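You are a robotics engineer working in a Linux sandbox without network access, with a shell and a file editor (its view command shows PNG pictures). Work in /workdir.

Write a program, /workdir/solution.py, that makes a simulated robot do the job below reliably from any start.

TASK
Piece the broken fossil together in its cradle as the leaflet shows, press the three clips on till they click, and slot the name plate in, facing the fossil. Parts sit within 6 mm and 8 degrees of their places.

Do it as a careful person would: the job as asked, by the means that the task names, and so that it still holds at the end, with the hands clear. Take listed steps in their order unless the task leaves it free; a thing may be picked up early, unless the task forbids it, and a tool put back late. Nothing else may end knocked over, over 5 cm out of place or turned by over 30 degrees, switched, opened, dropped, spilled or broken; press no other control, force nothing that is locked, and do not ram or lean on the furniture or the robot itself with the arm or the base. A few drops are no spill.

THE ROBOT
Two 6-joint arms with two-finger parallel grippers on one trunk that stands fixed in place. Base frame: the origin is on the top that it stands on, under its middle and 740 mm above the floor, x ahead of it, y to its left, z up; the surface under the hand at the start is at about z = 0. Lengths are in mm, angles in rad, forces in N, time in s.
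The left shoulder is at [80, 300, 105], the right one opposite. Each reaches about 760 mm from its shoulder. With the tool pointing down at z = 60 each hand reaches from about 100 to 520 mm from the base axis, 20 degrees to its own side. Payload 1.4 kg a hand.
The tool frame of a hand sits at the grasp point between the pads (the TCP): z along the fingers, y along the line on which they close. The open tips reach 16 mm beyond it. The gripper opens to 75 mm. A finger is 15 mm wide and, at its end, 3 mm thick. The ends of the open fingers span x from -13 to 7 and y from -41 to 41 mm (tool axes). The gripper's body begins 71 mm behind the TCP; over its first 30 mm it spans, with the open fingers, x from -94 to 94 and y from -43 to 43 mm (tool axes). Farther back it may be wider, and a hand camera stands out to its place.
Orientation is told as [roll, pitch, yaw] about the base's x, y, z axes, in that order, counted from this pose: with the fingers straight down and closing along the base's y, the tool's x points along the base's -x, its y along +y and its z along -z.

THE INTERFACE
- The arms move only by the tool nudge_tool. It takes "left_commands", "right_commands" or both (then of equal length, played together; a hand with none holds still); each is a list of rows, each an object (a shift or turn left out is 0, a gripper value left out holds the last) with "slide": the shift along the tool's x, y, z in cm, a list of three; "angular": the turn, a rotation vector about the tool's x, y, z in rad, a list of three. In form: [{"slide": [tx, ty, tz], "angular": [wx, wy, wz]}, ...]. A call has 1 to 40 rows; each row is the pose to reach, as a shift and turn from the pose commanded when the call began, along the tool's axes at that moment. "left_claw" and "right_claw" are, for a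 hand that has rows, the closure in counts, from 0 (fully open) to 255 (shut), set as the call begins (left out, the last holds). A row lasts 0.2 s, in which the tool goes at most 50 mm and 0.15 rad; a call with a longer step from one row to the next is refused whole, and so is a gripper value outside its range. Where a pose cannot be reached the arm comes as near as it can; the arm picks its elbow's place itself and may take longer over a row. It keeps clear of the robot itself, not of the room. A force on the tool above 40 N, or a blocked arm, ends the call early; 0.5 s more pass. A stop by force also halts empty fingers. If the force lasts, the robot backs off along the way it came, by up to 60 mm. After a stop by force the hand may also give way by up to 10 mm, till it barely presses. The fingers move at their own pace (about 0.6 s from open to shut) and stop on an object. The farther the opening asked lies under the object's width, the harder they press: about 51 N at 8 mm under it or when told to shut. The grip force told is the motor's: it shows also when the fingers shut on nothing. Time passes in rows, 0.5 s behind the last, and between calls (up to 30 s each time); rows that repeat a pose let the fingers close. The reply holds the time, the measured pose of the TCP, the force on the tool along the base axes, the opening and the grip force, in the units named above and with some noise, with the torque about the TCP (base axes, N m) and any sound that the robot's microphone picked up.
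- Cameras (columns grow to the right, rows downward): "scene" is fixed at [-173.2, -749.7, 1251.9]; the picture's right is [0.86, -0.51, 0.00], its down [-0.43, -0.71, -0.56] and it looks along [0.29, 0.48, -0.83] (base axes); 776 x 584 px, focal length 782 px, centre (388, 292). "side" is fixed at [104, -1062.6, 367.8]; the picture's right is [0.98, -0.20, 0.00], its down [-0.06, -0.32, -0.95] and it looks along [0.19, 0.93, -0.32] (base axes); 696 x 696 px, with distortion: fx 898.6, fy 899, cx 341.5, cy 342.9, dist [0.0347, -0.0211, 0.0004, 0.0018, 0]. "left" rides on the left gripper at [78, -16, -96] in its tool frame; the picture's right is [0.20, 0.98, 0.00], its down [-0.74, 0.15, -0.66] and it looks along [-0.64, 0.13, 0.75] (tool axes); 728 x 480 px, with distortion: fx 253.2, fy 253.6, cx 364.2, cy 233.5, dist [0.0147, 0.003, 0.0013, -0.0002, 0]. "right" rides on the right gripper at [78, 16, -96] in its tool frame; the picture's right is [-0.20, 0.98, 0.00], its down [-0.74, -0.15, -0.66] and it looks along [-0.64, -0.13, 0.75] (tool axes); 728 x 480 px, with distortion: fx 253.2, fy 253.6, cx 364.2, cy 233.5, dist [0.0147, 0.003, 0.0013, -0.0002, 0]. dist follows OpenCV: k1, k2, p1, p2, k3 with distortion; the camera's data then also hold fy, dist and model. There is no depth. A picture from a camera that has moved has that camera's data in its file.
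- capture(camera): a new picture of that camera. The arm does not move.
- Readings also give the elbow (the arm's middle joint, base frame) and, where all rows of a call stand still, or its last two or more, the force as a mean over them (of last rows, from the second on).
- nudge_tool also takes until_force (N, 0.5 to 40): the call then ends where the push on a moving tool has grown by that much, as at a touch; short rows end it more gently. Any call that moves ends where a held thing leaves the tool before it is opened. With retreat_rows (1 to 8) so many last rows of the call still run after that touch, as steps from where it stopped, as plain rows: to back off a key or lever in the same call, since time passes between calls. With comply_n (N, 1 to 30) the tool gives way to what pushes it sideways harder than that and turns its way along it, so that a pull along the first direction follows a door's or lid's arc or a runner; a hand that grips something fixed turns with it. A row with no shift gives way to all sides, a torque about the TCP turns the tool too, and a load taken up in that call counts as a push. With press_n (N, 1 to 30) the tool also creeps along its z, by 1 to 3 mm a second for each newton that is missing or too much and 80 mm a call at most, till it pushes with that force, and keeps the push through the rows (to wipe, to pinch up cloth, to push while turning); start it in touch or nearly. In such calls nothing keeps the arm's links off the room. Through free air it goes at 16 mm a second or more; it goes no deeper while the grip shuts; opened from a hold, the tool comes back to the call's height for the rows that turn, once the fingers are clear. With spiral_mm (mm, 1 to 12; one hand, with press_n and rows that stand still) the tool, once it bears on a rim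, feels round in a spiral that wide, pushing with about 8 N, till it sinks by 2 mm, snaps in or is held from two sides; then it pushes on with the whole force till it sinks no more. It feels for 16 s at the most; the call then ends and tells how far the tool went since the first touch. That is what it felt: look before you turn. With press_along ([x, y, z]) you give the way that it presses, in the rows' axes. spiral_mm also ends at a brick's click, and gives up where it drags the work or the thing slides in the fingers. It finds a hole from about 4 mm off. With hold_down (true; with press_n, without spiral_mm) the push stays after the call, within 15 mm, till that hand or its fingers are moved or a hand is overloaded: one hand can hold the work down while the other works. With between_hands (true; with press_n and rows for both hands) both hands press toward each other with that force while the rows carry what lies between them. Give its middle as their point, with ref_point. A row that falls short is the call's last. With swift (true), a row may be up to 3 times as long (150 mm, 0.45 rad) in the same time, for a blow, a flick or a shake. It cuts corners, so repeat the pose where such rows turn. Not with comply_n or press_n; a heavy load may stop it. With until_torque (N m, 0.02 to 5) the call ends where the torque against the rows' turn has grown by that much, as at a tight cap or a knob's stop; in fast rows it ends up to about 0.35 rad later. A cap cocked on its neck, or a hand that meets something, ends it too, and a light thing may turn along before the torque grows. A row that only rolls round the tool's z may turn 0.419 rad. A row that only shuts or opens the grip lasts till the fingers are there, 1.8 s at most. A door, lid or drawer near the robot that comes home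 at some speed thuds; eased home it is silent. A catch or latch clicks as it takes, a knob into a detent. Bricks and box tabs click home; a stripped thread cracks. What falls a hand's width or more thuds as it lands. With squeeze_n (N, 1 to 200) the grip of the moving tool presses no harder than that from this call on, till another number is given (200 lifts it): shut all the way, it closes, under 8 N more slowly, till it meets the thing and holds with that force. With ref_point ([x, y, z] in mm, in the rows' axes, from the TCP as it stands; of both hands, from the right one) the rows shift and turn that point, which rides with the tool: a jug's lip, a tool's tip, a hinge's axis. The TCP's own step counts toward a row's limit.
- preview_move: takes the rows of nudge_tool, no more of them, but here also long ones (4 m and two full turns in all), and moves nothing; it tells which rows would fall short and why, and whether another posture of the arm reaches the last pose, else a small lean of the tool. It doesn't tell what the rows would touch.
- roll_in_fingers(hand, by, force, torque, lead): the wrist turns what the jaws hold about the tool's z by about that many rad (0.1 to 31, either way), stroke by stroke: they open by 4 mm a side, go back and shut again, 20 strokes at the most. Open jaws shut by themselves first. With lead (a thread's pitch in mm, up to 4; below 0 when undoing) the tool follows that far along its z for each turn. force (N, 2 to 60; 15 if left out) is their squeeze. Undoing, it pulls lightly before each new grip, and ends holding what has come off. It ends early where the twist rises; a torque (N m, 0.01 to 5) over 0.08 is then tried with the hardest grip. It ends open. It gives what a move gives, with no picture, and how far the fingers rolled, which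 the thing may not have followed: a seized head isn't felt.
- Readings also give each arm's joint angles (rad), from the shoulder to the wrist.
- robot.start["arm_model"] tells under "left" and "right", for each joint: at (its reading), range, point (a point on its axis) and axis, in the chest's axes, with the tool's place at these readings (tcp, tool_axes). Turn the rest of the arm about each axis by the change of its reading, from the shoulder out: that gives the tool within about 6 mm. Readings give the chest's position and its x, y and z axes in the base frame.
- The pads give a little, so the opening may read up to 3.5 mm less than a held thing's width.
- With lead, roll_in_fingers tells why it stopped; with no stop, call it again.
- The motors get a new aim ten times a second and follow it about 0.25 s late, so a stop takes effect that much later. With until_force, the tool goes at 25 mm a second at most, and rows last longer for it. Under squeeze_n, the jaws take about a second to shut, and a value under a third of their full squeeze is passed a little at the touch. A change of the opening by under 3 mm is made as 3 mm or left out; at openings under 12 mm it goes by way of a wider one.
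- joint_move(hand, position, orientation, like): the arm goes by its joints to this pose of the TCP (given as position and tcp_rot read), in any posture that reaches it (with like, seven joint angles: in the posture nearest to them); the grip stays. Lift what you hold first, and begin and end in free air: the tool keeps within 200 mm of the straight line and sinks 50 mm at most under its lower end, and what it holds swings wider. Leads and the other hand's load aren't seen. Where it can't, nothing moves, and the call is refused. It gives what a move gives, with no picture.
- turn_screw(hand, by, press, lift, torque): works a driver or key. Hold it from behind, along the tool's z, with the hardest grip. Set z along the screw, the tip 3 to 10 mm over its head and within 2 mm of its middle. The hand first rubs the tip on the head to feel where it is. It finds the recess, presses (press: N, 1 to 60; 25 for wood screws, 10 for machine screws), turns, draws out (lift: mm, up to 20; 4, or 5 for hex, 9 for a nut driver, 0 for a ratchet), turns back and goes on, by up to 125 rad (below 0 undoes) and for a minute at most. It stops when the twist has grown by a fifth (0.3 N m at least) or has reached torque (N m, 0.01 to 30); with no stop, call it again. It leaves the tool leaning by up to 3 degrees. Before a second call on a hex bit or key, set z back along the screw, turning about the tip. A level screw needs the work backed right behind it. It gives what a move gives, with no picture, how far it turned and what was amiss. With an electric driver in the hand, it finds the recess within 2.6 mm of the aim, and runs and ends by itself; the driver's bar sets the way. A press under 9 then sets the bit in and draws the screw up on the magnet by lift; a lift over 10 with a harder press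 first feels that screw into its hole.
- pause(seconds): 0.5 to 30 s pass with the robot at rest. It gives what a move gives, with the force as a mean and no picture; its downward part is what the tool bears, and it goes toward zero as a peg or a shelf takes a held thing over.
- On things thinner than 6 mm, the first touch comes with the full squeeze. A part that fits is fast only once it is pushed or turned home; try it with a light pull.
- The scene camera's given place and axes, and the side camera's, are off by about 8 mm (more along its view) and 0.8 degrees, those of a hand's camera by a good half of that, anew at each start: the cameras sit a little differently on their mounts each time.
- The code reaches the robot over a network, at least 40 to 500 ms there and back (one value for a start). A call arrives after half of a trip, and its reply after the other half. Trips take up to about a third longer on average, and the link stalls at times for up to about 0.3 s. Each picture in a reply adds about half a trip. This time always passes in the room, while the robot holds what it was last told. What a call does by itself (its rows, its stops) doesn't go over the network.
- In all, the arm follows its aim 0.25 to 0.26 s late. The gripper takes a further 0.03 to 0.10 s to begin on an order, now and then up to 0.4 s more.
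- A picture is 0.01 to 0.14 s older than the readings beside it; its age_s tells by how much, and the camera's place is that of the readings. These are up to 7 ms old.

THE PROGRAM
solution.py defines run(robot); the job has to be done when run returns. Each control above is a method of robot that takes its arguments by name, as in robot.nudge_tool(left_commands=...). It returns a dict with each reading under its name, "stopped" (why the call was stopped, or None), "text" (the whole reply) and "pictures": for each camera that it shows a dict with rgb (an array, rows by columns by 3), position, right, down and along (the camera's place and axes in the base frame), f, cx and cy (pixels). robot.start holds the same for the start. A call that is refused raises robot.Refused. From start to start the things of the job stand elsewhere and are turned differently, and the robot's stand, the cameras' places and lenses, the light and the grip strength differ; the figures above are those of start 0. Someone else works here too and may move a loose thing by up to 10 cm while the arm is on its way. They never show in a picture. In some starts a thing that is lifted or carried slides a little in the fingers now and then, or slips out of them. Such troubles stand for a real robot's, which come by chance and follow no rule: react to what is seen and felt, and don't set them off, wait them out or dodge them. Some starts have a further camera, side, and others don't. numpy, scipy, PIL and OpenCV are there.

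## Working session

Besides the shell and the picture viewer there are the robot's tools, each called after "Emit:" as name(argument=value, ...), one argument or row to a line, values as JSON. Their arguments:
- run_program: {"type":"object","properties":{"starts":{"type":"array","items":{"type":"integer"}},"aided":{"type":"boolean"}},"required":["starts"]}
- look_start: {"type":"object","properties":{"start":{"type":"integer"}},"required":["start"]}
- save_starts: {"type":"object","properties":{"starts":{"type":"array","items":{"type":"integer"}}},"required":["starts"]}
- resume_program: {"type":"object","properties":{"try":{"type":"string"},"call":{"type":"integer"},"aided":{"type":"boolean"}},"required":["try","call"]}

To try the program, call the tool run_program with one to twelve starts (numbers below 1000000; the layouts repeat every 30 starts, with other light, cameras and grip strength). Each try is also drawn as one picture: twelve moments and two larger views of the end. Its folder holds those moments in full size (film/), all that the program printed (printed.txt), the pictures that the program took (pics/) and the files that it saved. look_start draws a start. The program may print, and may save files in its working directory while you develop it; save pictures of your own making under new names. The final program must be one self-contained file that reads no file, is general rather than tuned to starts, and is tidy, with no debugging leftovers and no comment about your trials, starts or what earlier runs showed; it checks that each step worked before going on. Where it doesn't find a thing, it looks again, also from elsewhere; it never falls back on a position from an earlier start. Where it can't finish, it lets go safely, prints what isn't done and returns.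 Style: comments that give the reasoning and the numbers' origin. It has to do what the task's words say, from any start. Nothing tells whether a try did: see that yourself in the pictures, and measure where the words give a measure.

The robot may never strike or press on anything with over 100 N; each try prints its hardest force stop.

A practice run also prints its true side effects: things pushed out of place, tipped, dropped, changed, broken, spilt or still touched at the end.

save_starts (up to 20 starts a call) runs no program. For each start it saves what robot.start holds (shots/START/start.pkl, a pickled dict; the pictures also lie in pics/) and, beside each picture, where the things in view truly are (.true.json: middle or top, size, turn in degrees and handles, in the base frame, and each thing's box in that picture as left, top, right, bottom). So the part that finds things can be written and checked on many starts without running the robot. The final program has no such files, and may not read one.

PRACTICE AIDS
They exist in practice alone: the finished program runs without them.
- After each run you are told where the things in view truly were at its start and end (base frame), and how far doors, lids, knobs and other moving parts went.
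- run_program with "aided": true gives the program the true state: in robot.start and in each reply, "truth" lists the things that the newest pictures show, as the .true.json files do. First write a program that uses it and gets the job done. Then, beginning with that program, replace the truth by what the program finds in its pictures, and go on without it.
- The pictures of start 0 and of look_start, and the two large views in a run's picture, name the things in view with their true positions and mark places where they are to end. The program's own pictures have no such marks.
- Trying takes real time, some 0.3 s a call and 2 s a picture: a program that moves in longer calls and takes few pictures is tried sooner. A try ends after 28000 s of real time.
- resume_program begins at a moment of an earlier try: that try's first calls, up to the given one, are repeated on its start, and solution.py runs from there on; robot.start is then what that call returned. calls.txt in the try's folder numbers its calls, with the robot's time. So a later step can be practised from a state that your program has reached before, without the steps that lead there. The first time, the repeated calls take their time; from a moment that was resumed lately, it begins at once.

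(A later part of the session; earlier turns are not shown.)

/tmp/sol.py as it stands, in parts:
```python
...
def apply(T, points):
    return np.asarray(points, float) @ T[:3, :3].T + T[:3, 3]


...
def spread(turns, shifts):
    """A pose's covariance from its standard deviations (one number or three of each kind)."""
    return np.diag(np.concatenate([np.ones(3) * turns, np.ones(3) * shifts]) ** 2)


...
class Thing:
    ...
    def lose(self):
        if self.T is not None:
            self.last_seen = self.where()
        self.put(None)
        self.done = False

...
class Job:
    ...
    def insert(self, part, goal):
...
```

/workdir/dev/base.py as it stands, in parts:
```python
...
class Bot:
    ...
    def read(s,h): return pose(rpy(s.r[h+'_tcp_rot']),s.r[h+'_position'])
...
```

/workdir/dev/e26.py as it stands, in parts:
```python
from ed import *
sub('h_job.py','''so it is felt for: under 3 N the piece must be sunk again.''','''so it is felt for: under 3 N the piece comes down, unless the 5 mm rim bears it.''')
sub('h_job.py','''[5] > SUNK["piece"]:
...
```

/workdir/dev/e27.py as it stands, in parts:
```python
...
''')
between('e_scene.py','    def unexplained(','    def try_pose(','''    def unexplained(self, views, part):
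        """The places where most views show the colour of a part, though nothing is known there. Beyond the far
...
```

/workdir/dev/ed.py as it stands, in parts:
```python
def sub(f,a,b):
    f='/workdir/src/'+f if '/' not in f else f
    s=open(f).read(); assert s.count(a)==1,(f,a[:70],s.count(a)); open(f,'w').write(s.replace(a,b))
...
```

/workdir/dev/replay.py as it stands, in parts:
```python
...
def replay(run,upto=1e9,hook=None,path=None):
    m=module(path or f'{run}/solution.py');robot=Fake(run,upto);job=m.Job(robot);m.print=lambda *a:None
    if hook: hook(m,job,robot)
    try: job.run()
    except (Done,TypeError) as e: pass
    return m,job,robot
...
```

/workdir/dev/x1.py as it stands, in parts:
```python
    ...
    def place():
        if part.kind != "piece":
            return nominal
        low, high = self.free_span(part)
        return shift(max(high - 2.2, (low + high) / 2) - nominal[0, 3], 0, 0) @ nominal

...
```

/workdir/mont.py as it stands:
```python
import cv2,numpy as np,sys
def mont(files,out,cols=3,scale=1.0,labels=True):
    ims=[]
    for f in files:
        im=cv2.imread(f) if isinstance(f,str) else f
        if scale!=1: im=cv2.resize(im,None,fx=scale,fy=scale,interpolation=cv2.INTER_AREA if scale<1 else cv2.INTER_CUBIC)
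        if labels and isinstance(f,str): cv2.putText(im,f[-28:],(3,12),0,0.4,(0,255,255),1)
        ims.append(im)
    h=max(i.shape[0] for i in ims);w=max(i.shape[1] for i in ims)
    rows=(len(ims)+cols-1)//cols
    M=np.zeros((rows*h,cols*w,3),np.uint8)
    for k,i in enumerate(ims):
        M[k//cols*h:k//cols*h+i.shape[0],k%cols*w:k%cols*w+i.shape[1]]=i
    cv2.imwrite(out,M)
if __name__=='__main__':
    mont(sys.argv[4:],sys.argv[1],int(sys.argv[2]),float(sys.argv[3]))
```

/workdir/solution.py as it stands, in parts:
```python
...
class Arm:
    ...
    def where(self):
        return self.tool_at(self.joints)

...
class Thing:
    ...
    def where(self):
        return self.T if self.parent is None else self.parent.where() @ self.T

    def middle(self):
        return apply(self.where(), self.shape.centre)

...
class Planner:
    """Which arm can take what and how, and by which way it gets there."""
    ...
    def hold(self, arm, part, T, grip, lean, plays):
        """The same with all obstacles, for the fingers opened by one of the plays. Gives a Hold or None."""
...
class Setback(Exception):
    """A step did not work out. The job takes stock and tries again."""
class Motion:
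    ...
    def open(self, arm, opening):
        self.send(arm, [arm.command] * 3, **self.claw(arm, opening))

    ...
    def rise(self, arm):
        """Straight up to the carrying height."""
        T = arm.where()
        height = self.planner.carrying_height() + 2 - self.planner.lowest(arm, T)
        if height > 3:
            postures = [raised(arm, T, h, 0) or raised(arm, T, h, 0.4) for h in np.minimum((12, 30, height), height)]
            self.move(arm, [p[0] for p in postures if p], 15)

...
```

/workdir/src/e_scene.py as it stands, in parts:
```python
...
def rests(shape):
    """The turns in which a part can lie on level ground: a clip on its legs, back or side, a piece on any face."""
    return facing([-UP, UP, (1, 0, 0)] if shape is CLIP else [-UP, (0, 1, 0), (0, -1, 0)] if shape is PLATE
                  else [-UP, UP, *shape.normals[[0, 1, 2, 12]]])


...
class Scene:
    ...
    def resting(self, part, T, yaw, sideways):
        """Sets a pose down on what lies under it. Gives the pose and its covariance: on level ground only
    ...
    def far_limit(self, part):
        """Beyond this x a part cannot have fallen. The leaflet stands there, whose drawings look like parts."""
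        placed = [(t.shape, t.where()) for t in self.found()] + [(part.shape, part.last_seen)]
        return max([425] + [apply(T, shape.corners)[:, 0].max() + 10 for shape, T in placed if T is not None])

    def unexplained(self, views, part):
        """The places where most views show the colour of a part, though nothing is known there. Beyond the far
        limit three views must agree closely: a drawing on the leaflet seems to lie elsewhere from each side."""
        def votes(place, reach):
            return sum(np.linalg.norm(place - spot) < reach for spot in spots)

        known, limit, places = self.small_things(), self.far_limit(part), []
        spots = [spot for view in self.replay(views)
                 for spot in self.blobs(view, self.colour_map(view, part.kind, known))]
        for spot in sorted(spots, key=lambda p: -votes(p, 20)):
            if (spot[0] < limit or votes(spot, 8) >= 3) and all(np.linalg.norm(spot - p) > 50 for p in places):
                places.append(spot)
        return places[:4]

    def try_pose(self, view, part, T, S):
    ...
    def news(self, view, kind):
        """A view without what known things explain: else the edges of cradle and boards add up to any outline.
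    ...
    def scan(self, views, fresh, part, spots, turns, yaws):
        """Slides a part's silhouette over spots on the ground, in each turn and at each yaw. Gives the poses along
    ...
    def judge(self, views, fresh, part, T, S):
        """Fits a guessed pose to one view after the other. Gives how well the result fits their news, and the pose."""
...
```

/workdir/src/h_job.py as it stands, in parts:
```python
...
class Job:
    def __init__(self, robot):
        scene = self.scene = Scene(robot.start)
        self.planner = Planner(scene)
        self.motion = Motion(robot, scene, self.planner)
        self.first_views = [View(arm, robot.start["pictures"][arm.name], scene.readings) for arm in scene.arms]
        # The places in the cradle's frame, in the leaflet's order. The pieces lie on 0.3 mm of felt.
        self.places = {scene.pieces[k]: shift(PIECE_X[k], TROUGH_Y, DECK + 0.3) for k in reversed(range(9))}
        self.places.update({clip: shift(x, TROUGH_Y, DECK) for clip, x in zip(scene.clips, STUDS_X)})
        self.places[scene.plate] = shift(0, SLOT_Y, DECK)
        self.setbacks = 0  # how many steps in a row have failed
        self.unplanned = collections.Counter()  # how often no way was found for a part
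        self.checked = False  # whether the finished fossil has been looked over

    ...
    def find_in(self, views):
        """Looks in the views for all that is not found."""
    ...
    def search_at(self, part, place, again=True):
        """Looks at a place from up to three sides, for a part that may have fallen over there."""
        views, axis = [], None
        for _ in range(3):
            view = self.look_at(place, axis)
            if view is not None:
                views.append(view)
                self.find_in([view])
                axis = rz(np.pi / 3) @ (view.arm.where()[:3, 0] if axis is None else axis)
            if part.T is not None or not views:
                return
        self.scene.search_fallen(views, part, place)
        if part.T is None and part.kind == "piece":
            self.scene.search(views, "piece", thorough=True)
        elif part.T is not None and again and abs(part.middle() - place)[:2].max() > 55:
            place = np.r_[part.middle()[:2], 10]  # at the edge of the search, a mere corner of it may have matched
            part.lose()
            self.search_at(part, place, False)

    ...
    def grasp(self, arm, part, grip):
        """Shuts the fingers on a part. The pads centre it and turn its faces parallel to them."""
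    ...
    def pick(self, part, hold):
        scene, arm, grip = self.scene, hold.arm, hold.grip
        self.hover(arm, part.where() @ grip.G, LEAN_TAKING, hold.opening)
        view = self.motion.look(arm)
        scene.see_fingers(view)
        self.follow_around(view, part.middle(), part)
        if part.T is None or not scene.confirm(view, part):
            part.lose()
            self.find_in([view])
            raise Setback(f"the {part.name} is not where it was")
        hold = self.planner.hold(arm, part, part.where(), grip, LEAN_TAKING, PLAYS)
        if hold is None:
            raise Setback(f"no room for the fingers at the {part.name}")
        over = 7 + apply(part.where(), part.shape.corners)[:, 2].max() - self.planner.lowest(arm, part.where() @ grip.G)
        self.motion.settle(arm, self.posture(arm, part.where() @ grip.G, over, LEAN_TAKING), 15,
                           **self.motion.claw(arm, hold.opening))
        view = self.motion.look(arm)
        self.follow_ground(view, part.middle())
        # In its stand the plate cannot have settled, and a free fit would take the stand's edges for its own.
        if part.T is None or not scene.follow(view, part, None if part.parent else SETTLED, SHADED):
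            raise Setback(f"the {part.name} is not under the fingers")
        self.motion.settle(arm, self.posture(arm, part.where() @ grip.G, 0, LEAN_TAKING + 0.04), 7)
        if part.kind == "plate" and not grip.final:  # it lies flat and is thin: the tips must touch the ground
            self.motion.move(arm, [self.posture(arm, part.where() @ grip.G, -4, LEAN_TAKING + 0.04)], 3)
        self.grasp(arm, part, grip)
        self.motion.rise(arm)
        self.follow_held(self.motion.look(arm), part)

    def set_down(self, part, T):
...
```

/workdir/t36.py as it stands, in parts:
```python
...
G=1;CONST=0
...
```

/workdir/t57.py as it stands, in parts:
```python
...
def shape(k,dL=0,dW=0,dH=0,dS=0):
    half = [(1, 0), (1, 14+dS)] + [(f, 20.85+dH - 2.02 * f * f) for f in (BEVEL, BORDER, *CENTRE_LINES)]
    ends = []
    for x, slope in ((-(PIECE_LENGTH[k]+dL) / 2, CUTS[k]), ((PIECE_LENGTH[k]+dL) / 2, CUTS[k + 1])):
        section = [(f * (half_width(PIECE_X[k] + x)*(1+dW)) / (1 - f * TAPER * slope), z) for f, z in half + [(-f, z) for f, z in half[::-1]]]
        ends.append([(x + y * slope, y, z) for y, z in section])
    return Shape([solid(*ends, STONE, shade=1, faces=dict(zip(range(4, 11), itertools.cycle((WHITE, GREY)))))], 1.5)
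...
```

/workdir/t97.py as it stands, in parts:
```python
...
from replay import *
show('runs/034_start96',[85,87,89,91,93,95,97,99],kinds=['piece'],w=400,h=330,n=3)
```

View /workdir/v/a.png

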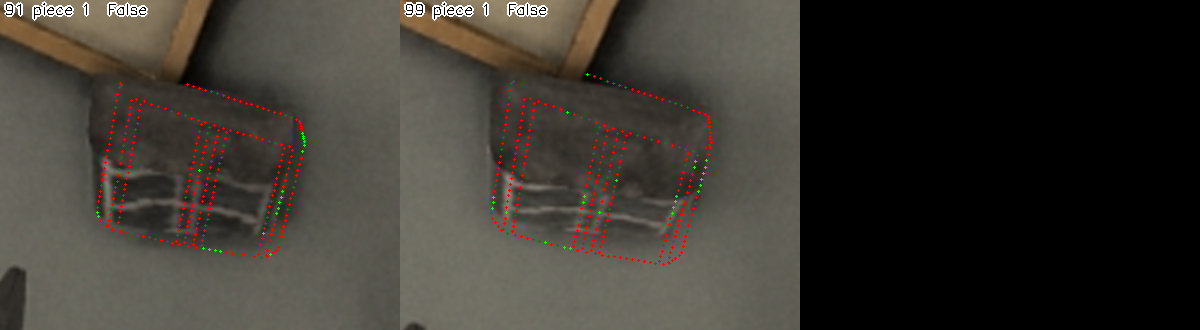

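```bash
cd /workdir && grep -E "FALLEN|FOUND" runs/034_start96/trace.txt | cut -c1-120 | head -30; cat > t98.py <<'E'
import sys,time; sys.path.insert(0,'dev')
from replay import *
def hook(m,job,robot):
    views=[]
    old=m.Job.look_at
    def look_at(s,*a):
        v=old(s,*a)
        if v is not None and len(robot.log)>91: views.append(v)
        if len(views)==3:
            sc=s.scene; part=sc.pieces[8]; part.lose(); place=np.array([458,379,10.])
            t=time.time()
            spots = place + np.mgrid[-70:71:2.5, -70:71:2.5, :1].reshape(3, -1).T
            spots[:, 0] = np.minimum(spots[:, 0], max(sc.far_limit(part), place[0] + 10))
            fresh = [sc.news(view, part.kind) for view in sc.replay(views)]
            guesses, promise = sc.scan(views, fresh, part, spots, m.rests(part.shape), 30)
            tries = [sc.judge(views, fresh, part, *sc.resting(part, T, 0.1, 2.5)) for T in guesses]
            for sco,T in sorted(tries,key=lambda t:-t[0])[:4]: print('rest',round(sco,2),m.apply(T,part.shape.centre),T[2,:3],T[:3,0])
            guesses, _ = sc.scan(views, fresh, part, spots[np.argsort(-promise)[:400]], m.WEDGED, 20)
            tries = [sc.judge(views, fresh, part, T, m.spread(0.15, 3)) for T in guesses]
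            for sco,T in sorted(tries,key=lambda t:-t[0])[:6]: print('wedged',round(sco,2),m.apply(T,part.shape.centre),T[2,:3],T[:3,0])
            print(time.time()-t)
            raise Done
        return v
    m.Job.look_at=look_at
replay('runs/034_start96',200,hook)
E
timeout 570 python t98.py
```

```text
 53   FALLEN cpu 38
 53   FOUND None
 89   FOUND [458 379 10] up [-0.00 -0.00 1.00] x [1.00 0.09 -0.00]
 97   FOUND [459 380 11] up [0.05 0.06 1.00] x [0.99 0.12 0.05]
105   FOUND [457 379 11] up [-0.12 0.04 0.99] x [0.99 0.12 -0.12]
113   FOUND [459 379 10] up [0.00 0.00 1.00] x [1.00 0.10 0.00]
121   FOUND [460 379 10] up [0.00 0.00 1.00] x [1.00 0.10 0.00]
163   FOUND [457 380 10] up [0.00 0.00 1.00] x [0.99 0.11 0.00]
171   FOUND [458 380 11] up [0.05 0.05 1.00] x [0.99 0.11 0.05]
179   FOUND [456 380 11] up [-0.09 0.02 1.00] x [0.99 0.10 -0.09]
187   FOUND [459 380 10] up [0.00 0.00 1.00] x [0.99 0.10 0.00]
195   FOUND [459 380 10] up [0.00 0.00 1.00] x [1.00 0.09 0.00]
203   FOUND [457 379 11] up [-0.16 0.04 0.99] x [0.98 0.12 -0.16]
245   FOUND [458 380 10] up [0.00 0.00 1.00] x [1.00 0.09 0.00]
253   FOUND [456 380 11] up [-0.15 0.03 0.99] x [0.98 0.11 -0.15]
262   FOUND [459 380 10] up [0.00 0.00 1.00] x [1.00 0.09 0.00]
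270   FOUND [457 380 11] up [-0.10 0.02 0.99] x [0.99 0.10 -0.10]
278   FOUND [459 380 10] up [0.00 0.00 1.00] x [1.00 0.10 0.00]
286   FOUND [459 380 10] up [0.00 0.00 1.00] x [1.00 0.10 0.00]
328   FOUND [457 379 11] up [-0.12 0.02 0.99] x [0.99 0.10 -0.12]
336   FOUND [459 379 10] up [0.00 -0.00 1.00] x [1.00 0.09 0.00]
344   FOUND [457 379 11] up [-0.15 0.03 0.99] x [0.98 0.11 -0.15]
352   FOUND [460 378 10] up [0.00 0.00 1.00] x [1.00 0.09 0.00]
360   FOUND [460 378 10] up [0.00 0.00 1.00] x [1.00 0.09 0.00]
rest 0.59 [462.61 377.74  20.47] [-0.18  0.98 -0.01] [-0.22  0.96 -0.18]
rest 0.59 [461.25 380.32  10.83] [ 0.03  0.06 -1.  ] [-0.99 -0.1   0.03]
rest 0.59 [467.04 381.03  21.21] [ 0.01  1.   -0.08] [-0.19  0.98  0.01]
rest 0.58 [450.91 374.87  24.45] [ 0.1  -0.98 -0.17] [ 0.13 -0.99  0.1 ]
wedged 0.67 [453.86 378.2   14.17] [-0.64  0.04  0.77] [ 0.75  0.16 -0.64]
wedged 0.63 [460.65 378.82  16.01] [ 0.79  0.01 -0.61] [-0.6  -0.08  0.79]
wedged 0.58 [457.28 375.34  12.32] [-0.49  0.15 -0.86] [ 0.86  0.13 -0.49]
wedged 0.58 [463.45 375.4   23.48] [-0.3   0.95 -0.02] [-0.22  0.93 -0.3 ]
wedged 0.57 [455.3  379.31  17.4 ] [ 0.34  0.12 -0.93] [-0.93 -0.11  0.34]
wedged 0.56 [458.55 379.9   26.94] [ 0.04  0.92 -0.4 ] [ 0.14 -0.99  0.04]
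45.146809816360474
```

```bash
cd /workdir/dev && cat > e28.py <<'E'
from ed import *
sub('h_job.py','''        self.checked = False  # whether''','''        self.misread = collections.Counter()  # how often a close look did not bear out a part's pose
        self.checked = False  # whether''')
sub('h_job.py','''        """Looks at a place from up to three sides, for a part that may have fallen over there."""
        views, axis = [], None
        for _ in range(3):
            view = self.look_at(place, axis)
            if view is not None:
                views.append(view)
                self.find_in([view])
''','''        """Looks at a place from up to three sides, for a part that may have fallen over there. In a single view
        a leaning part can pass for an upright one, so after two misreadings only all sides together count."""
        views, axis, wary = [], None, self.misread[part] > 1
        if wary:
            del self.misread[part]
        for _ in range(3):
            view = self.look_at(place, axis)
            if view is not None:
                views.append(view)
                self.find_in([view])
                if wary:
                    part.lose()
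''')
sub('h_job.py','''            part.lose()
            self.find_in([view])
            raise Setback(f"the {part.name} is not where it was")
''','''            part.lose()
            self.find_in([view])
            self.misread[part] += 1
            raise Setback(f"the {part.name} is not where it was")
''')
sub('h_job.py','''        self.grasp(arm, part, grip)
        self.motion.rise(arm)
''','''        self.grasp(arm, part, grip)
        del self.misread[part]
        self.motion.rise(arm)
''')
E
python e28.py && cd .. && python dev/build.py dev/trace.py dev/fartest.py dev/rec.py && python -c "import ast;ast.parse(open('solution.py').read())" && tail -5 solution.py; cat src/f_planning.py
```

```text
2460 lines
    try:
        _run(rec)
    finally:
        open('trace.txt', 'w').write('\n'.join(out))
        pickle.dump((rec._slim(rec.start), rec.log), open('rec.pkl', 'wb'))


# ------------------------------------------------------------------------------------- planning

# G is the tool's pose in the part's frame; only with a `final` grip can the part go into its place.
Grip = collections.namedtuple("Grip", "G width cost final number")
Hold = collections.namedtuple("Hold", "arm grip cost opening")
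Step = collections.namedtuple("Step", "cost hold kind T taker")  # kind is "home", "down" or "pass", to the pose T
TIP, TIP_HALF = 16.0, 6.3  # how far the fingers reach beyond the TCP, and their ends' half width
MARGIN = 0.03  # kept from the joints' limits, for corrections
PLAYS = (18, 10)  # how much wider than a part the fingers open to take it: in the open, and in a tight place
# How far the tool may lean from a grip where the reach is short. The closing pads turn a loose part
# that far, and a piece drops flat in the trough; clips and plate must go in straight.
LEAN_TAKING, LEAN_PLACING = 0.12, {"piece": 0.08, "clip": 0.02, "plate": 0.02}


def grip_family(tips, down, across, width, tilts, cost, final):
    """The fingers reach along `down` till their lowest corner is level with `tips`, and close along
    `across`: both ways round, and tilted about the line on which they close."""
    down, family = np.array(down, float), []
    for flip, tilt in itertools.product((1, -1), sorted({s * t for t in tilts for s in (1, -1)})):
        y = flip * np.array(across, float)
        R = np.c_[np.cross(y, down), y, down] @ ry(tilt)
        G = pose(R, tips - down * TIP_HALF * abs(math.sin(tilt)) - TIP * R[:, 2])
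        family.append(Grip(G, width, cost + 3 * tilt ** 2, final, None))
    return family


@functools.lru_cache(None)
def grips(shape):
    family = []
    if shape is CLIP:
        # It goes on held across its bar, with the tips clear of the fossil. One that lies on its side
        # is taken by a leg or by the bar's other two faces, and one on its back by a leg.
        for y in (0, -14, 14):
            family += grip_family((0, y, 24.2), -UP, (1, 0, 0), 10.1, (0, 0.25, 0.5), abs(y) / 10, True)
        for x, y in itertools.product((1, -1), (1, -1)):
            family += grip_family((3.3 * x, 19 * y, 27.8), (x, 0, 0), UP, 8.0, (0, 0.3, 0.6), 0, False)
            for z in (6, 12):
                family += grip_family((3.3 * x, STUD_Y * y, z), (x, 0, 0), (0, 1, 0), 10.4, (0, 0.3), 0.5, False)
        for y in (1, -1):
            family += grip_family((0, STUD_Y * y, 20), UP, (0, 1, 0), 10.4, (0, 0.3, 0.6), 0.5, False)
    elif shape is PLATE:
        # It goes in held by its faces. One that lies flat is taken by its edges, with the tips at the ground.
        for x in (0, -20, 20):
            family += grip_family((x, 0, 27), -UP, (0, 1, 0), 3.8, (0, 0.25, 0.5, 0.75, 1), abs(x) / 40, True)
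        for x, y in itertools.product((0, -12, 12), (1, -1)):
            family += grip_family((x, 1.5 * y, 22.9), (0, y, 0), UP, 45.8, (0, 0.2), 1 + abs(x) / 12, False)
            family += grip_family((0, 1.5 * y, 16 + x / 2), (0, y, 0), (1, 0, 0), 69.4, (0, 0.2), 4, False)
    else:
        # A piece is held where its two sides face each other, with the tips 3 mm above the trough's rim.
        k = PIECES.index(shape)
        x = half_width(PIECE_X[k]) * (abs(CUTS[k]) - abs(CUTS[k + 1])) / 2
        width = 2 * half_width(PIECE_X[k] + x)
        family += grip_family((x, 0, 7.5), -UP, (0, 1, 0), width, (0, 0.15, 0.3, 0.45, 0.6), 0, True)
        # One that has toppled is taken by the same sides from an end or from below, or by its top and bottom.
        for down in np.array([(1, 0, 0), (-1, 0, 0), (0, 0, 1)]):
            family += grip_family((x, 0, 8) + 3 * down, down, (0, 1, 0), width, (0, 0.3, 0.5, 0.65), 1, False)
        for down in np.array([(1, 0, 0), (-1, 0, 0), (0, 1, 0), (0, -1, 0)]):
            family += grip_family((0, 0, 10.4) + down, down, UP, 20.8, (0, 0.35), 2, False)
        # One whose sides are hemmed in is first taken out by its broken ends.
        across = unit(np.array([2, -CUTS[k] - CUTS[k + 1], 0]))
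        width = PIECE_LENGTH[k] * across[0] + 8 * abs(CUTS[k] - CUTS[k + 1])
        family += grip_family((0, 0, 7.5), -UP, across, width, (0, 0.3), 3, False)
    return [g._replace(number=n) for n, g in enumerate(family)
            if clearance(hand_shape(round(g.width + 8), 1), g.G, shape, np.eye(4), 2) > 1]


def rough_grips(shape, T):
    """Grips from above across a part's whole breadth, at every yaw: for one that has fallen into a tight place."""
    family = []
    for yaw, depth in itertools.product(np.radians(range(0, 180, 15)), (0.65, 0.35)):
        corners = apply(T, shape.corners) @ rz(yaw)
        size = np.ptp(corners, axis=0)
        tips = apply(inv(T), rz(yaw) @ (corners.max(0) - size * (0.5, 0.5, depth)))
        if size[1] < 60:
            family += grip_family(tips, -T[2, :3], rz(yaw)[:, 1] @ T[:3, :3], size[1], (0, 0.3),
                                  size[1] / 5 + 2 / depth, False)
    return [g._replace(number=-1 - n) for n, g in enumerate(family)]


def raised(arm, T, height, lean, pivot=None):
    """The joints for a tool pose moved up by a height, and how far the tool then leans outward about the
    pivot (or its tips); None if out of reach. The reach shrinks with height, so from 8 mm on it may lean more.
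    The first 25 mm go along the pads' plane, so that slanting fingers pass the part between them."""
    pivot = apply(T, [0, 0, TIP]) if pivot is None else pivot
    axis = unit(np.cross(pivot - arm_foot(arm.side), UP))
    way = np.r_[-T[:2, 1] * T[2, 1] / max(1 - T[2, 1] ** 2, 0.25) * min(height, 25), height]
    for angle in np.arange(0, lean + 0.008 * max(0, height - 8) + 1e-6, 0.02):
        a = arm.solve(pose(turn(angle * axis), pivot + way) @ shift(*-pivot) @ T, MARGIN)
        if a is not None:
            return a, angle
    return None


class Planner:
    """Which arm can take what and how, and by which way it gets there."""

    def __init__(self, scene):
        self.scene = scene
        self.failures = collections.defaultdict(list)
        self.blocked = []  # places that did not prove free for setting down
        self.daring = 0  # raised only where no other way is left: it narrows the margins that are mere caution

    def shun(self, part, hold, place=None):
        """A hold that did not work out costs more from now on, near a place or anywhere, so that another is tried."""
        self.failures[part, hold.arm, hold.grip.number].append(place)

    def standing(self, but=None):
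        return [t for t in self.scene.found() if t is not but and not isinstance(t.parent, Arm)]

    def carrying_height(self):
        """Hands and loads travel 16 mm above the tallest thing, which at first is the plate in its stand."""
        return 16 + max([55] + [apply(t.where(), t.shape.corners)[:, 2].max() for t in self.standing()])

    def outline(self, arm):
        """The corners of a hand and its load, in the tool's frame."""
        part, corners = self.scene.held(arm), hand_shape(round(arm.opening), arm.side).corners
        return corners if part is None else np.vstack([corners, apply(part.T, part.shape.corners)])

    def lowest(self, arm, T):
        return apply(T, self.outline(arm))[:, 2].min()

    def above(self, arm, T, lean, corners):
        """Like `raised`, till the corners (tool's frame) are at carrying height. Leaning takes some of it back."""
        height, tool, level = 0, T, self.carrying_height() + 2
        for _ in range(2):
            height += max(0, level - apply(tool, corners)[:, 2].min())
            posture = raised(arm, T, height, lean)
            if posture is None:
                break
            tool = arm.tool_at(posture[0])
        return posture

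    def far_edge(self, point):
        """The leaflet stands behind all things, so it is at least this far off at a point of the work."""
        under = [t for t in [self.scene.cradle, *self.scene.boards]
                 if t.T is not None and (abs(apply(inv(t.T), point))[:2] < t.shape.high[:2] + 20).all()]
        return 30 + max([point[0] + 20] + [apply(t.T, t.shape.corners)[:, 0].max() for t in under])

    def room(self, arm, a, far):
        """How far a posture keeps from what no picture measures. The leaflet leans back at 54 degrees from
        behind the work (x = far), a wall may stand 150 mm beside the outermost thing, and the scene
        camera's pole rises between the arms. The robot itself stops a hand 50 to 92 mm from its arm's foot,
        and soon after it passes between the foot and the pole."""
        read, points, _ = linkage(arm.side, a)
        corners = hand_shape(40, arm.side).corners
        edge = max([455] + [(apply(t.where(), t.shape.corners)[:, 1] * arm.side).max() + 150 for t in self.standing()])
        x, y, z = np.vstack([apply(arm.tool_at(a), corners), points[2:5]]).T
        radius = np.r_[np.zeros(len(corners)), 45, 60, 60]
        hand = apply(read, corners)
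        foot = np.clip(hand, points[0] * [1, 1, 0], points[0])
        return min((0.81 * (max(far, 425) - x) + 0.59 * z - radius).min(), (edge - y * arm.side - radius).min(),
                   (np.hypot(x - POLE[0], y - POLE[1]) - 70 - radius).min(),
                   hand[abs(hand[:, 1]) < abs(points[0, 1]), 0].min(initial=500) - 25 + 25 * self.daring,
                   np.linalg.norm(hand - foot, axis=1).min() - 92 + 12 * self.daring)

    def route(self, arm, goal, far):
        """The postures to pass on the way to the goal: none if that is safe, else some with the hand drawn in."""
        other = next(a for a in self.scene.arms if a is not arm)
        height, load = self.carrying_height() - 8, self.scene.held(other)
        obstacles = [(hand_shape(round(other.opening), other.side), other.where())]
        obstacles += [(load.shape, load.where())] if load else []

        def free(a):
            T = arm.tool_at(a)
            return min(self.lowest(arm, T) - height, self.room(arm, a, far),
                       *(clearance(hand_shape(round(arm.opening), arm.side), T, *o, 20) - 12 for o in obstacles))

        def drawn_in(a, radius):
            tucked = joint_angles(arm.side, pose(DOWN, arm_foot(arm.side) + (radius, 0, 45)))
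            return np.r_[a[0], tucked[1:5], a[5]]

        start, middle = arm.command, (arm.command + goal) / 2
        routes = [[goal]] + [route for r in (260, 170) for route in (
            [drawn_in(middle, r), goal], [drawn_in(goal, r), goal], [drawn_in(start, r), goal],
            [drawn_in(start, r), drawn_in(goal, r), goal])]
        enough, tried = min(0, free(start) - 2, free(goal) - 2), []
        for route in routes:
            tried.append(min(free(a + (b - a) * k / 10) for a, b in zip([start] + route, route) for k in range(1, 11)))
            if tried[-1] >= enough:
                break
        return routes[np.argmax(tried)]

    def viewpoints(self, place, arms, axis):
        """Postures from which a camera looks down steeply on a place, the best first: from along an axis if given."""
        options, yaws = [], (0, 0.7, -0.7, 1.4, -1.4, 1.9, -1.9)
        for arm, yaw, pitch, back in itertools.product(arms, yaws, (0, 0.3), (35, -15)):
            x, y, _ = place - arm_foot(arm.side)
            T = pose(rz(math.atan2(y, x) + yaw) @ ry(pitch) @ DOWN, place) @ shift(-back, 0, 0)
            T = shift(*-(130 * T[:3, 2] / -T[2, 2])) @ T
            posture = raised(arm, T, 0, 0.5, place)
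            if posture and self.room(arm, posture[0], self.far_edge(place)) > 0:
                if self.lowest(arm, arm.tool_at(posture[0])) > self.carrying_height():
                    askew = 0 if axis is None else abs(T[:3, 1] @ axis)
                    cost = 0.2 * abs(yaw) + pitch + 2 * posture[1] + 0.3 * (back < 0) + 2 * askew ** 2
                    options.append((cost, arm, posture[0]))
        return [option[1:] for option in sorted(options, key=lambda o: o[0])]

    def gaps(self, shape, T, but):
        """The gaps of a placed shape, up to 8 mm: to table, boards and cradle, and to the loose things."""
        gaps = [apply(T, shape.corners)[:, 2].min(), 8]
        for thing in self.standing(but):
            loose = thing in self.scene.parts and not thing.done
            gaps[loose] = min(gaps[loose], clearance(shape, T, thing.shape, thing.where(), 8))
        return gaps

    def effort(self, arm, T, grip, lean):
        """A quick test of the joints alone: the cost of holding a part at T, infinite if it cannot be."""
        tool = T @ grip.G
        high = tool[2, 2] < -0.5 and raised(arm, tool, 8, lean)
        if not high or not raised(arm, tool, 0, lean):
            return np.inf
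        return grip.cost + 25 * high[1] + 6 * max(0, 0.2 - spare_travel(high[0]))

    def hold(self, arm, part, T, grip, lean, plays):
        """The same with all obstacles, for the fingers opened by one of the plays. Gives a Hold or None."""
        failures = [p is None or np.linalg.norm(p - T[:3, 3]) < 35 for p in self.failures[part, arm, grip.number]]
        cost = self.effort(arm, T, grip, lean) + 2 * sum(failures)
        if cost == np.inf:
            return None
        corners = self.outline(arm) if part.parent is arm else hand_shape(round(grip.width), arm.side).corners
        tool = T @ grip.G
        postures = [raised(arm, tool, h, lean) for h in (0, 14, 30)] + [self.above(arm, tool, lean, corners)]
        if not all(postures) or min(self.room(arm, a, self.far_edge(T[:3, 3])) for a, _ in postures) < 0:
            return None
        options = []
        for k, play in enumerate(plays):
            opening = min(grip.width + play, 75)
            shape = hand_shape(round(opening), arm.side)
            fixed, loose = np.min([self.gaps(shape, arm.tool_at(a), part) for a, _ in postures[:3]], 0)
            if fixed > -1.2 * (self.daring + (part.parent is arm)) and loose > 0.5:
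                options.append(Hold(arm, grip, cost + 0.5 * k + 3 / loose, opening))
                if loose > 5:
                    break
        return min(options, key=lambda h: h.cost, default=None)

    def holds(self, part, T, lean, plays, family):
        found = (self.hold(arm, part, T, grip, lean, plays) for arm in self.scene.arms for grip in family)
        return sorted(filter(None, found), key=lambda h: h.cost)

    def resting_places(self, part):
        """Places on level ground with room all round, each with a cost. Close to the robot few grips are left."""
        circle = rod(0, 0, part.shape.radius + 4, 0, 0, STEEL)[0][:12]
        others = [(t.shape, inv(t.where())) for t in self.standing(part) if t not in self.scene.boards]
        for x, y in itertools.product(range(130, 401, 22), range(-374, 375, 22)):
            ring = np.vstack([circle, circle / 2, [0, 0, 0]]) + (x, y, 0)
            heights = self.scene.floor(ring)
            if np.ptp(heights) == 0 and heights[0] in (0, BOARD_FLOOR):
                ring[:, 2] = heights + 6
                free = min([30] + [shape.distance(apply(T, ring), 30) for shape, T in others])
                if free > 8 and all(np.hypot(x - p[0], y - p[1]) > 35 for p in self.blocked):
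                    yield ring[-1] - 6 * UP, 15 / free + 0.3 * (heights[0] == 0) + max(0, 230 - x) / 60

    def by_table(self, part, starts, ends):
        """The best way to set a part down upright so that it can be taken again with one of the end holds."""
        def few(holds):
            """The best hold for each arm and each way round."""
            return {(h.arm, *h.grip.G[:3, 1].round()): h for h in holds[::-1] if h.grip.G[2, 2] < -0.7}.values()

        def best(holds, T):
            return min(((h.cost + self.effort(h.arm, T, h.grip, 0), h) for h in holds), key=lambda o: o[0],
                       default=(np.inf, None))

        starts, ends, steps = few(starts), few(ends), []
        for (place, cost), yaw in itertools.product(self.resting_places(part), np.radians(range(0, 360, 20))):
            T = pose(rz(yaw), place)
            first, giver = best(starts, T)
            second, taker = best(ends if first < np.inf else [], T)
            if second < np.inf:
                way = np.linalg.norm(place - part.middle()) / 500
                steps.append(Step(2 + cost + way + first + second, giver, "down", T, taker))
        for step in sorted(steps, key=lambda s: s.cost)[:150]:
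            if all(self.hold(h.arm, part, step.T, h.grip, 0, PLAYS[:1]) for h in (step.hold, step.taker)):
                return [step]
        return []

    def by_hand(self, part, starts, ends):
        """Ways to pass a part to the other hand: between the arms, with the hands coming from both sides."""
        steps, height = [], self.carrying_height()
        for pair in sorted(itertools.product(starts, ends), key=lambda p: p[0].cost + p[1].cost):
            giver, taker = pair
            a, b = giver.grip.G[:3, 2], taker.grip.G[:3, 2]
            hands = [hand_shape(round(h.grip.width + PLAYS[0]), h.arm.side) for h in pair]
            if (giver.arm is taker.arm or a @ b > 0.6
                    or clearance(hands[0], giver.grip.G, hands[1], taker.grip.G, 6) < 5):
                continue
            z, y = -unit(a + b), unit(b - a) * giver.arm.side
            level = pose(np.array([np.cross(y, z), y, z])) @ shift(*-part.shape.centre)
            for x, yaw, pitch, roll in itertools.product((250, 310), (0, -0.4, 0.4), (0, -0.4), (0, -0.3, 0.3)):
                T = pose(rz(yaw) @ ry(pitch) @ rx(roll), (x, 0, height + 55)) @ level
                postures = [(h.arm, h.arm.solve(T @ h.grip.G @ shift(0, 0, -back), 0.12))
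                            for h in pair for back in (0, 50)]
                if all(q is not None for _, q in postures) and all(
                        self.room(arm, q, 0) > 0 and apply(arm.tool_at(q), hands[0].corners)[:, 2].min() > height
                        for arm, q in postures):
                    cramped = max(0, 0.35 - min(spare_travel(q) for _, q in postures))
                    steps.append(Step(2 + giver.cost + taker.cost + 6 * cramped, giver, "pass", T, taker))
            if len(steps) > 30:
                break
        return steps

    def by_tipping(self, part, starts):
        """A way to set a part down as nearly upright as the hand can tilt: some 40 degrees toward its broad
        side and 57 toward a finger, before its body meets the table. Let go, the part tips onto the nearest face."""
        options = []
        for hold, pitch, roll in itertools.product(starts, np.arange(-7, 8) / 10, (0, -0.4, 0.4, -0.8, 0.8, -1, 1)):
            T = laid(part.shape, ry(pitch) @ rx(roll) @ DOWN @ hold.grip.G[:3, :3].T)
            hand = hand_shape(round(hold.grip.width + PLAYS[1]), hold.arm.side)
            if apply(T @ hold.grip.G, hand.corners)[:, 2].min() > -1 and math.cos(pitch) * math.cos(roll) > 0.52:
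                options.append((hold.cost + 10 * math.acos(min(1, T[2, 2])) + 3 * (pitch ** 2 + roll ** 2), hold, T))
        places = sorted(self.resting_places(part), key=lambda p: p[1] + np.linalg.norm(p[0] - part.middle()) / 500)
        for cost, hold, T in sorted(options, key=lambda o: o[0])[:30]:
            for (place, _), yaw in itertools.product(places[:60:3], np.radians(range(0, 360, 30))):
                goal = pose(rz(yaw), place) @ T
                if self.hold(hold.arm, part, goal, hold.grip, 0, PLAYS[1:]):
                    return Step(cost, hold, "down", goal, None)
        return None

    def starts(self, part, rough=False):
        """The holds with which a part can be taken where it lies, or the one that it is in."""
        if isinstance(part.parent, Arm):
            return [Hold(part.parent, part.grip._replace(G=inv(part.T), cost=0), 0, None)]
        family = grips(part.shape) + (rough_grips(part.shape, part.where()) if rough else [])
        return self.holds(part, part.where(), LEAN_TAKING, PLAYS, family)

    def best_step(self, part, goals):
        final, lean = [g for g in grips(part.shape) if g.final], LEAN_PLACING[part.kind]
        starts, steps = self.starts(part), []
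        for start, goal in itertools.product(starts, goals):
            end = start.grip.final and self.hold(start.arm, part, goal, start.grip, lean, (1,))
            if end:
                steps.append(Step(start.cost + end.cost, start, "home", goal, None))
        if starts and min((s.cost for s in steps), default=np.inf) > 5:
            ends = [h for goal in goals for h in self.holds(part, goal, lean, (1,), final)]
            ends.sort(key=lambda h: h.cost)
            if part.kind != "plate":
                steps += self.by_table(part, starts, ends)
            if part.kind != "piece" and not steps:
                anyhow = [Hold(arm, grip, grip.cost, None) for arm in self.scene.arms for grip in final]
                steps = self.by_hand(part, starts, ends) or self.by_hand(part, starts, anyhow)
        return min(steps, key=lambda s: s.cost, default=None)

    def next_step(self, part, goals):
        """How to hold a part and where to bring it next, on its way to one of the goals; with no goals, just
        to a free place. None if there is no way."""
        for direct, self.daring in itertools.product((True, False) if goals else (False,), range(4)):
            step = self.best_step(part, goals) if direct else self.by_tipping(part, self.starts(part, rough=True))
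            if step is not None:
                return step
        return None
```

Emit:
run_program(
  starts=[96,66,36],
  aided=true,
)

```text
start 96: the program ran to its end; ended at 217 s after 98 calls; force stops 0; side effects: none; picture: runs/035_start96/film.png
truly, at the start (base frame, mm): fossil cradle middle [315.0, -97.0, 18.0], turned 177.0 degrees; fossil piece middle [221.0, 205.0, 20.0], turned -48.0 degrees; fossil piece middle [197.0, -457.0, 11.0], turned -99.0 degrees; fossil piece middle [364.0, 296.0, 20.0], turned -134.0 degrees; fossil piece middle [236.0, 265.0, 20.0], turned 8.0 degrees; fossil piece middle [433.0, -274.0, 20.0], turned -7.0 degrees; fossil piece middle [258.0, 350.0, 20.0], turned -158.0 degrees; fossil piece middle [397.0, 197.0, 21.0], turned 54.0 degrees; fossil piece middle [308.0, -286.0, 20.0], turned -145.0 degrees; fossil piece middle [307.0, 226.0, 20.0], turned -24.0 degrees; name plate middle [430.0, -376.0, 32.0], turned -89.0 degrees; bridge clip middle [341.0, -404.0, 15.0], turned -73.0 degrees; bridge clip middle [269.0, -447.0, 21.0], turned 12.0 degrees; bridge clip middle [202.0, -243.0, 21.0], turned -149.0 degrees; shard board middle [310.0, 279.0, 6.0], turned -96.0 degrees; clip board middle [334.0, -327.0, 9.0], turned -89.0 degrees
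truly, at the end (base frame, mm): fossil cradle middle [315.0, -97.0, 18.0], turned 177.0 degrees; fossil piece middle [221.0, 205.0, 20.0], turned -48.0 degrees; fossil piece middle [197.0, -457.0, 11.0], turned -99.0 degrees; fossil piece middle [364.0, 296.0, 20.0], turned -134.0 degrees; fossil piece middle [236.0, 265.0, 20.0], turned 8.0 degrees; fossil piece middle [433.0, -274.0, 20.0], turned -7.0 degrees; fossil piece middle [258.0, 350.0, 20.0], turned -158.0 degrees; fossil piece middle [397.0, 197.0, 21.0], turned 54.0 degrees; fossil piece middle [308.0, -286.0, 20.0], turned -145.0 degrees; fossil piece middle [192.0, -83.0, 37.0], turned 178.0 degrees; name plate middle [430.0, -376.0, 32.0], turned -89.0 degrees; bridge clip middle [341.0, -404.0, 15.0], turned -73.0 degrees; bridge clip middle [269.0, -447.0, 21.0], turned 12.0 degrees; bridge clip middle [202.0, -243.0, 21.0], turned -149.0 degrees; shard board middle [310.0, 279.0, 6.0], turned -96.0 degrees; clip board middle [334.0, -327.0, 9.0], turned -89.0 degrees
47 Trying again: dropped far out.
97 Stopping: test over.
98 Not done: piece 2 from the wide end, piece 3 from the wide end, piece 4 from the wide end, piece 5 from the wide end, piece 6 from the wide end, piece 7 from the wide end, piece 8 from the wide end, piece 9 from the wide end, clip 1, clip 2, clip 3, name plate

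start 66: the program ran to its end; ended at 259 s after 102 calls; force stops 0; side effects: none; picture: runs/035_start66/film.png
truly, at the start (base frame, mm): fossil cradle middle [315.0, -97.0, 18.0], turned 177.0 degrees; fossil piece middle [221.0, 205.0, 20.0], turned -48.0 degrees; fossil piece middle [197.0, -457.0, 11.0], turned -99.0 degrees; fossil piece middle [364.0, 296.0, 20.0], turned -134.0 degrees; fossil piece middle [236.0, 265.0, 20.0], turned 8.0 degrees; fossil piece middle [433.0, -274.0, 20.0], turned -7.0 degrees; fossil piece middle [258.0, 350.0, 20.0], turned -158.0 degrees; fossil piece middle [397.0, 197.0, 21.0], turned 54.0 degrees; fossil piece middle [308.0, -286.0, 20.0], turned -145.0 degrees; fossil piece middle [307.0, 226.0, 20.0], turned -24.0 degrees; name plate middle [430.0, -376.0, 32.0], turned -89.0 degrees; bridge clip middle [341.0, -404.0, 15.0], turned -73.0 degrees; bridge clip middle [269.0, -447.0, 21.0], turned 12.0 degrees; bridge clip middle [202.0, -243.0, 21.0], turned -149.0 degrees; shard board middle [310.0, 279.0, 6.0], turned -96.0 degrees; clip board middle [334.0, -327.0, 9.0], turned -89.0 degrees
truly, at the end (base frame, mm): fossil cradle middle [315.0, -97.0, 18.0], turned 177.0 degrees; fossil piece middle [221.0, 205.0, 20.0], turned -48.0 degrees; fossil piece middle [197.0, -457.0, 11.0], turned -99.0 degrees; fossil piece middle [364.0, 296.0, 20.0], turned -134.0 degrees; fossil piece middle [236.0, 265.0, 20.0], turned 8.0 degrees; fossil piece middle [433.0, -274.0, 20.0], turned -7.0 degrees; fossil piece middle [258.0, 350.0, 20.0], turned -158.0 degrees; fossil piece middle [397.0, 197.0, 21.0], turned 54.0 degrees; fossil piece middle [308.0, -286.0, 20.0], turned -145.0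 degrees; fossil piece middle [191.0, -83.0, 37.0], turned 177.0 degrees; name plate middle [430.0, -376.0, 32.0], turned -89.0 degrees; bridge clip middle [341.0, -404.0, 15.0], turned -73.0 degrees; bridge clip middle [269.0, -447.0, 21.0], turned 12.0 degrees; bridge clip middle [202.0, -243.0, 21.0], turned -149.0 degrees; shard board middle [310.0, 279.0, 6.0], turned -96.0 degrees; clip board middle [334.0, -327.0, 9.0], turned -89.0 degrees
47 Trying again: dropped far out.
101 Stopping: test over.
102 Not done: piece 2 from the wide end, piece 3 from the wide end, piece 4 from the wide end, piece 5 from the wide end, piece 6 from the wide end, piece 7 from the wide end, piece 8 from the wide end, piece 9 from the wide end, clip 1, clip 2, clip 3, name plate

start 36: the program ran to its end; ended at 289 s after 110 calls; force stops 0; side effects: none; picture: runs/035_start36/film.png
truly, at the start (base frame, mm): fossil cradle middle [315.0, -97.0, 18.0], turned 177.0 degrees; fossil piece middle [221.0, 205.0, 20.0], turned -48.0 degrees; fossil piece middle [197.0, -457.0, 11.0], turned -99.0 degrees; fossil piece middle [364.0, 296.0, 20.0], turned -134.0 degrees; fossil piece middle [236.0, 265.0, 20.0], turned 8.0 degrees; fossil piece middle [433.0, -274.0, 20.0], turned -7.0 degrees; fossil piece middle [258.0, 350.0, 20.0], turned -158.0 degrees; fossil piece middle [397.0, 197.0, 21.0], turned 54.0 degrees; fossil piece middle [308.0, -286.0, 20.0], turned -145.0 degrees; fossil piece middle [307.0, 226.0, 20.0], turned -24.0 degrees; name plate middle [430.0, -376.0, 32.0], turned -89.0 degrees; bridge clip middle [341.0, -404.0, 15.0], turned -73.0 degrees; bridge clip middle [269.0, -447.0, 21.0], turned 12.0 degrees; bridge clip middle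 [202.0, -243.0, 21.0], turned -149.0 degrees; shard board middle [310.0, 279.0, 6.0], turned -96.0 degrees; clip board middle [334.0, -327.0, 9.0], turned -89.0 degrees
truly, at the end (base frame, mm): fossil cradle middle [315.0, -97.0, 18.0], turned 177.0 degrees; fossil piece middle [221.0, 205.0, 20.0], turned -48.0 degrees; fossil piece middle [197.0, -457.0, 11.0], turned -99.0 degrees; fossil piece middle [364.0, 296.0, 20.0], turned -134.0 degrees; fossil piece middle [236.0, 265.0, 20.0], turned 8.0 degrees; fossil piece middle [433.0, -274.0, 20.0], turned -7.0 degrees; fossil piece middle [258.0, 350.0, 20.0], turned -158.0 degrees; fossil piece middle [397.0, 197.0, 21.0], turned 54.0 degrees; fossil piece middle [308.0, -286.0, 20.0], turned -145.0 degrees; fossil piece middle [192.0, -83.0, 37.0], turned 177.0 degrees; name plate middle [430.0, -376.0, 32.0], turned -89.0 degrees; bridge clip middle [341.0, -404.0, 15.0], turned -73.0 degrees; bridge clip middle [269.0, -447.0, 21.0], turned 12.0 degrees; bridge clip middle [202.0, -243.0, 21.0], turned -149.0 degrees; shard board middle [310.0, 279.0, 6.0], turned -96.0 degrees; clip board middle [334.0, -327.0, 9.0], turned -89.0 degrees
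47 Trying again: dropped far out.
82 VIEWS 14 limit 495 far 11 [(3, [543, 228]), (2, [544, 234]), (2, [543, 224]), (1, [569, -54]), (1, [569, -194]), (1, [568, 613]), (1, [568, -7])] -> [[543, 228], [421, -27], [425, -211], [481, -50]]
109 Stopping: test over.
110 Not done: piece 2 from the wide end, piece 3 from the wide end, piece 4 from the wide end, piece 5 from the wide end, piece 6 from the wide end, piece 7 from the wide end, piece 8 from the wide end, piece 9 from the wide end, clip 1, clip 2, clip 3, name plate
```

```bash
cd /workdir && ./tq 035_start36 46 120 'SEARCH|FALLEN|TEXT' ; echo; ./tq 035_start96 46 120 'SEARCH|FALLEN|TEXT'; echo;  ./tq 035_start66 46 120 'SEARCH|FALLEN|TEXT'; ls runs/035_start36/pics/*.png | tail -22 | xargs -n1 basename | tr '\n' ' '
```

```text
 47 PRINT dropped far out.
 47 FIND piece 1
 47 SEARCH AT [299 223 10]
 53 FALLEN cpu 33
 53 FOUND None
 82 PRINT VIEWS 14 limit 495 far 11 [(3, [543, 228]), (2, [544, 234]), (2, [543, 224]), (1, [569, -54]), (1, [569, -194]
 82 STEP (home, left, 4.5, [0.15 0.00 -0.99], [-1.3 0.0 24.3], [181 -85 26], tilt 0, d, 0)
 91 grasp off [-3.6 0.8 -0.8][-0.6 -1.0 -0.8] width 45.9 of 47.1
 93 STEP (home, left, 1.2, [0.18 -0.06 -0.98], [-2.7 0.9 25.4], [181 -85 26], tilt 0, d, 0)
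109 ==== INSTALL piece 2 t=284
109 PRINT Stopping: test over.
110 PRINT Not done: piece 2, piece 3 from the wide end, piece 4 from the wide end, piece 5 from the wide end, piece 6 fr

 47 PRINT dropped far out.
 47 FIND piece 1
 47 SEARCH AT [301 221 10]
 49 FOUND [472 383 10] up [-0.00 0.00 1.00] x [-0.48 0.88 -0.00]
 49 STEP (down, left, 6.4, [-0.56 0.00 -0.83], [10.2 0.0 24.3], [306 220 9], tilt 0, d, 0)
 56 grasp off [-0.1 -0.1 0.2][-0.4 -0.1 -0.2] width 46.4 of 47.1
 58 STEP (down, left, 3.4, [-0.57 -0.00 -0.82], [9.6 0.2 24.9], [306 220 9], tilt 0, d, 0)
 68 STEP (home, left, 0.8, [0.00 0.00 -1.00], [1.1 0.0 23.5], [180 -86 26], tilt 0, d, 0)
 74 grasp off [-0.1 -0.2 -0.2][-0.3 0.2 -1.2] width 46.0 of 47.1
 76 STEP (home, left, 0.4, [-0.01 -0.00 -1.00], [0.6 0.2 24.7], [180 -85 26], tilt 0, d, 0)
 97 ==== INSTALL piece 2 t=212
 97 PRINT Stopping: test over.
 98 PRINT Not done: piece 2, piece 3 from the wide end, piece 4 from the wide end, piece 5 from the wide end, piece 6 fr

 47 PRINT dropped far out.
 47 FIND piece 1
 47 SEARCH AT [300 222 10]
 53 FALLEN cpu 34
 53 SEARCH AT [381 206 10]
 55 FOUND [469 365 11] up [0.00 0.36 0.93] x [0.59 0.80 0.00]
 55 FOUND [469 365 11] up [0.00 0.36 0.93] x [0.59 0.80 0.00]
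 55 STEP (home, left, 3.1, [0.30 0.00 -0.96], [-3.6 0.0 24.6], [181 -85 26], tilt 0, d, 3)
 62 grasp off [0.1 0.0 -0.2][-0.2 -1.1 -0.8] width 46.5 of 47.1
 64 STEP (down, left, 3.3, [0.30 0.01 -0.95], [-4.6 -0.7 24.1], [306 220 9], tilt 0, d, 0)
 73 STEP (home, left, 0.8, [0.00 0.00 -1.00], [1.1 0.0 23.5], [181 -85 26], tilt 0, d, 0)
 79 grasp off [-0.0 0.1 0.1][1.2 0.2 -0.3] width 46.2 of 47.1
 81 STEP (home, left, 0.4, [0.00 0.00 -1.00], [2.4 0.0 23.6], [181 -85 26], tilt 0, d, 0)
101 ==== INSTALL piece 2 t=254
101 PRINT Stopping: test over.
102 PRINT Not done: piece 2, piece 3 from the wide end, piece 4 from the wide end, piece 5 from the wide end, piece 6 fr
069_left.png 071_left.png 073_left.png 076_left.png 078_left.png 080_left.png 084_right.png 086_right.png 089_right.png 091_right.png 093_right.png 096_right.png 098_right.png 100_right.png 104_left.png 106_left.png 113_left.png 115_left.png 120_left.png 122_left.png 124_left.png 131_left.png 
```

```bash
cd /workdir/dev && cat > e29.py <<'E'
from ed import *
sub('e_scene.py','''        return places[:4]
''','''        return sorted(places[:4], key=lambda p: p[0] > limit)
''')
sub('e_scene.py','''        limit three views must agree closely: a drawing on the leaflet seems to lie elsewhere from each side."""
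''','''        limit three views must agree closely, as a drawing on the leaflet seems to lie elsewhere from each side,
        and such places come last."""
''')
E
python e29.py && cd .. && python dev/build.py dev/trace.py dev/fartest.py dev/rec.py && cat > t99.py <<'E'
import sys,time; sys.path.insert(0,'dev')
from replay import *
def hook(m,job,robot):
    old=m.Job.search_at
    def search_at(s,part,*a):
        old(s,part,*a)
        print(len(robot.log),'found',None if part.T is None else (part.middle(),part.where()[2,:3]),flush=True)
    m.Job.search_at=search_at
    old2=m.Planner.next_step
    def ns(s,part,goals):
        r=old2(s,part,goals)
        print(len(robot.log),'step',r and (r.kind,r.hold.arm.name,r.cost,r.hold.grip.G[:3,2],s.daring),flush=True)
        if len(robot.log)>=105: raise Done
        return r
    m.Planner.next_step=ns
replay('runs/034_start96',200,hook,'solution.py')
E
timeout 570 python t99.py
```

```text
2461 lines
34 step ('home', 'left', np.float64(0.8707457032528659), array([ 0.,  0., -1.]), 0)
53 found None
89 found (array([458.17, 379.42,  10.43]), array([-0., -0.,  1.]))
89 step ('home', 'left', np.float64(0.8591834010816605), array([ 0.,  0., -1.]), 0)
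97 found (array([458.9 , 379.65,  10.84]), array([0.05, 0.06, 1.  ]))
97 step ('home', 'left', np.float64(1.421360952375001), array([ 0.15,  0.  , -0.99]), 0)
105 found (array([456.74, 373.88,   3.18]), array([ 0.19, -0.13, -0.97]))
105 step ('down', 'left', np.float64(25.03092653589793), array([-0.3 ,  0.  ,  0.96]), 0)
```

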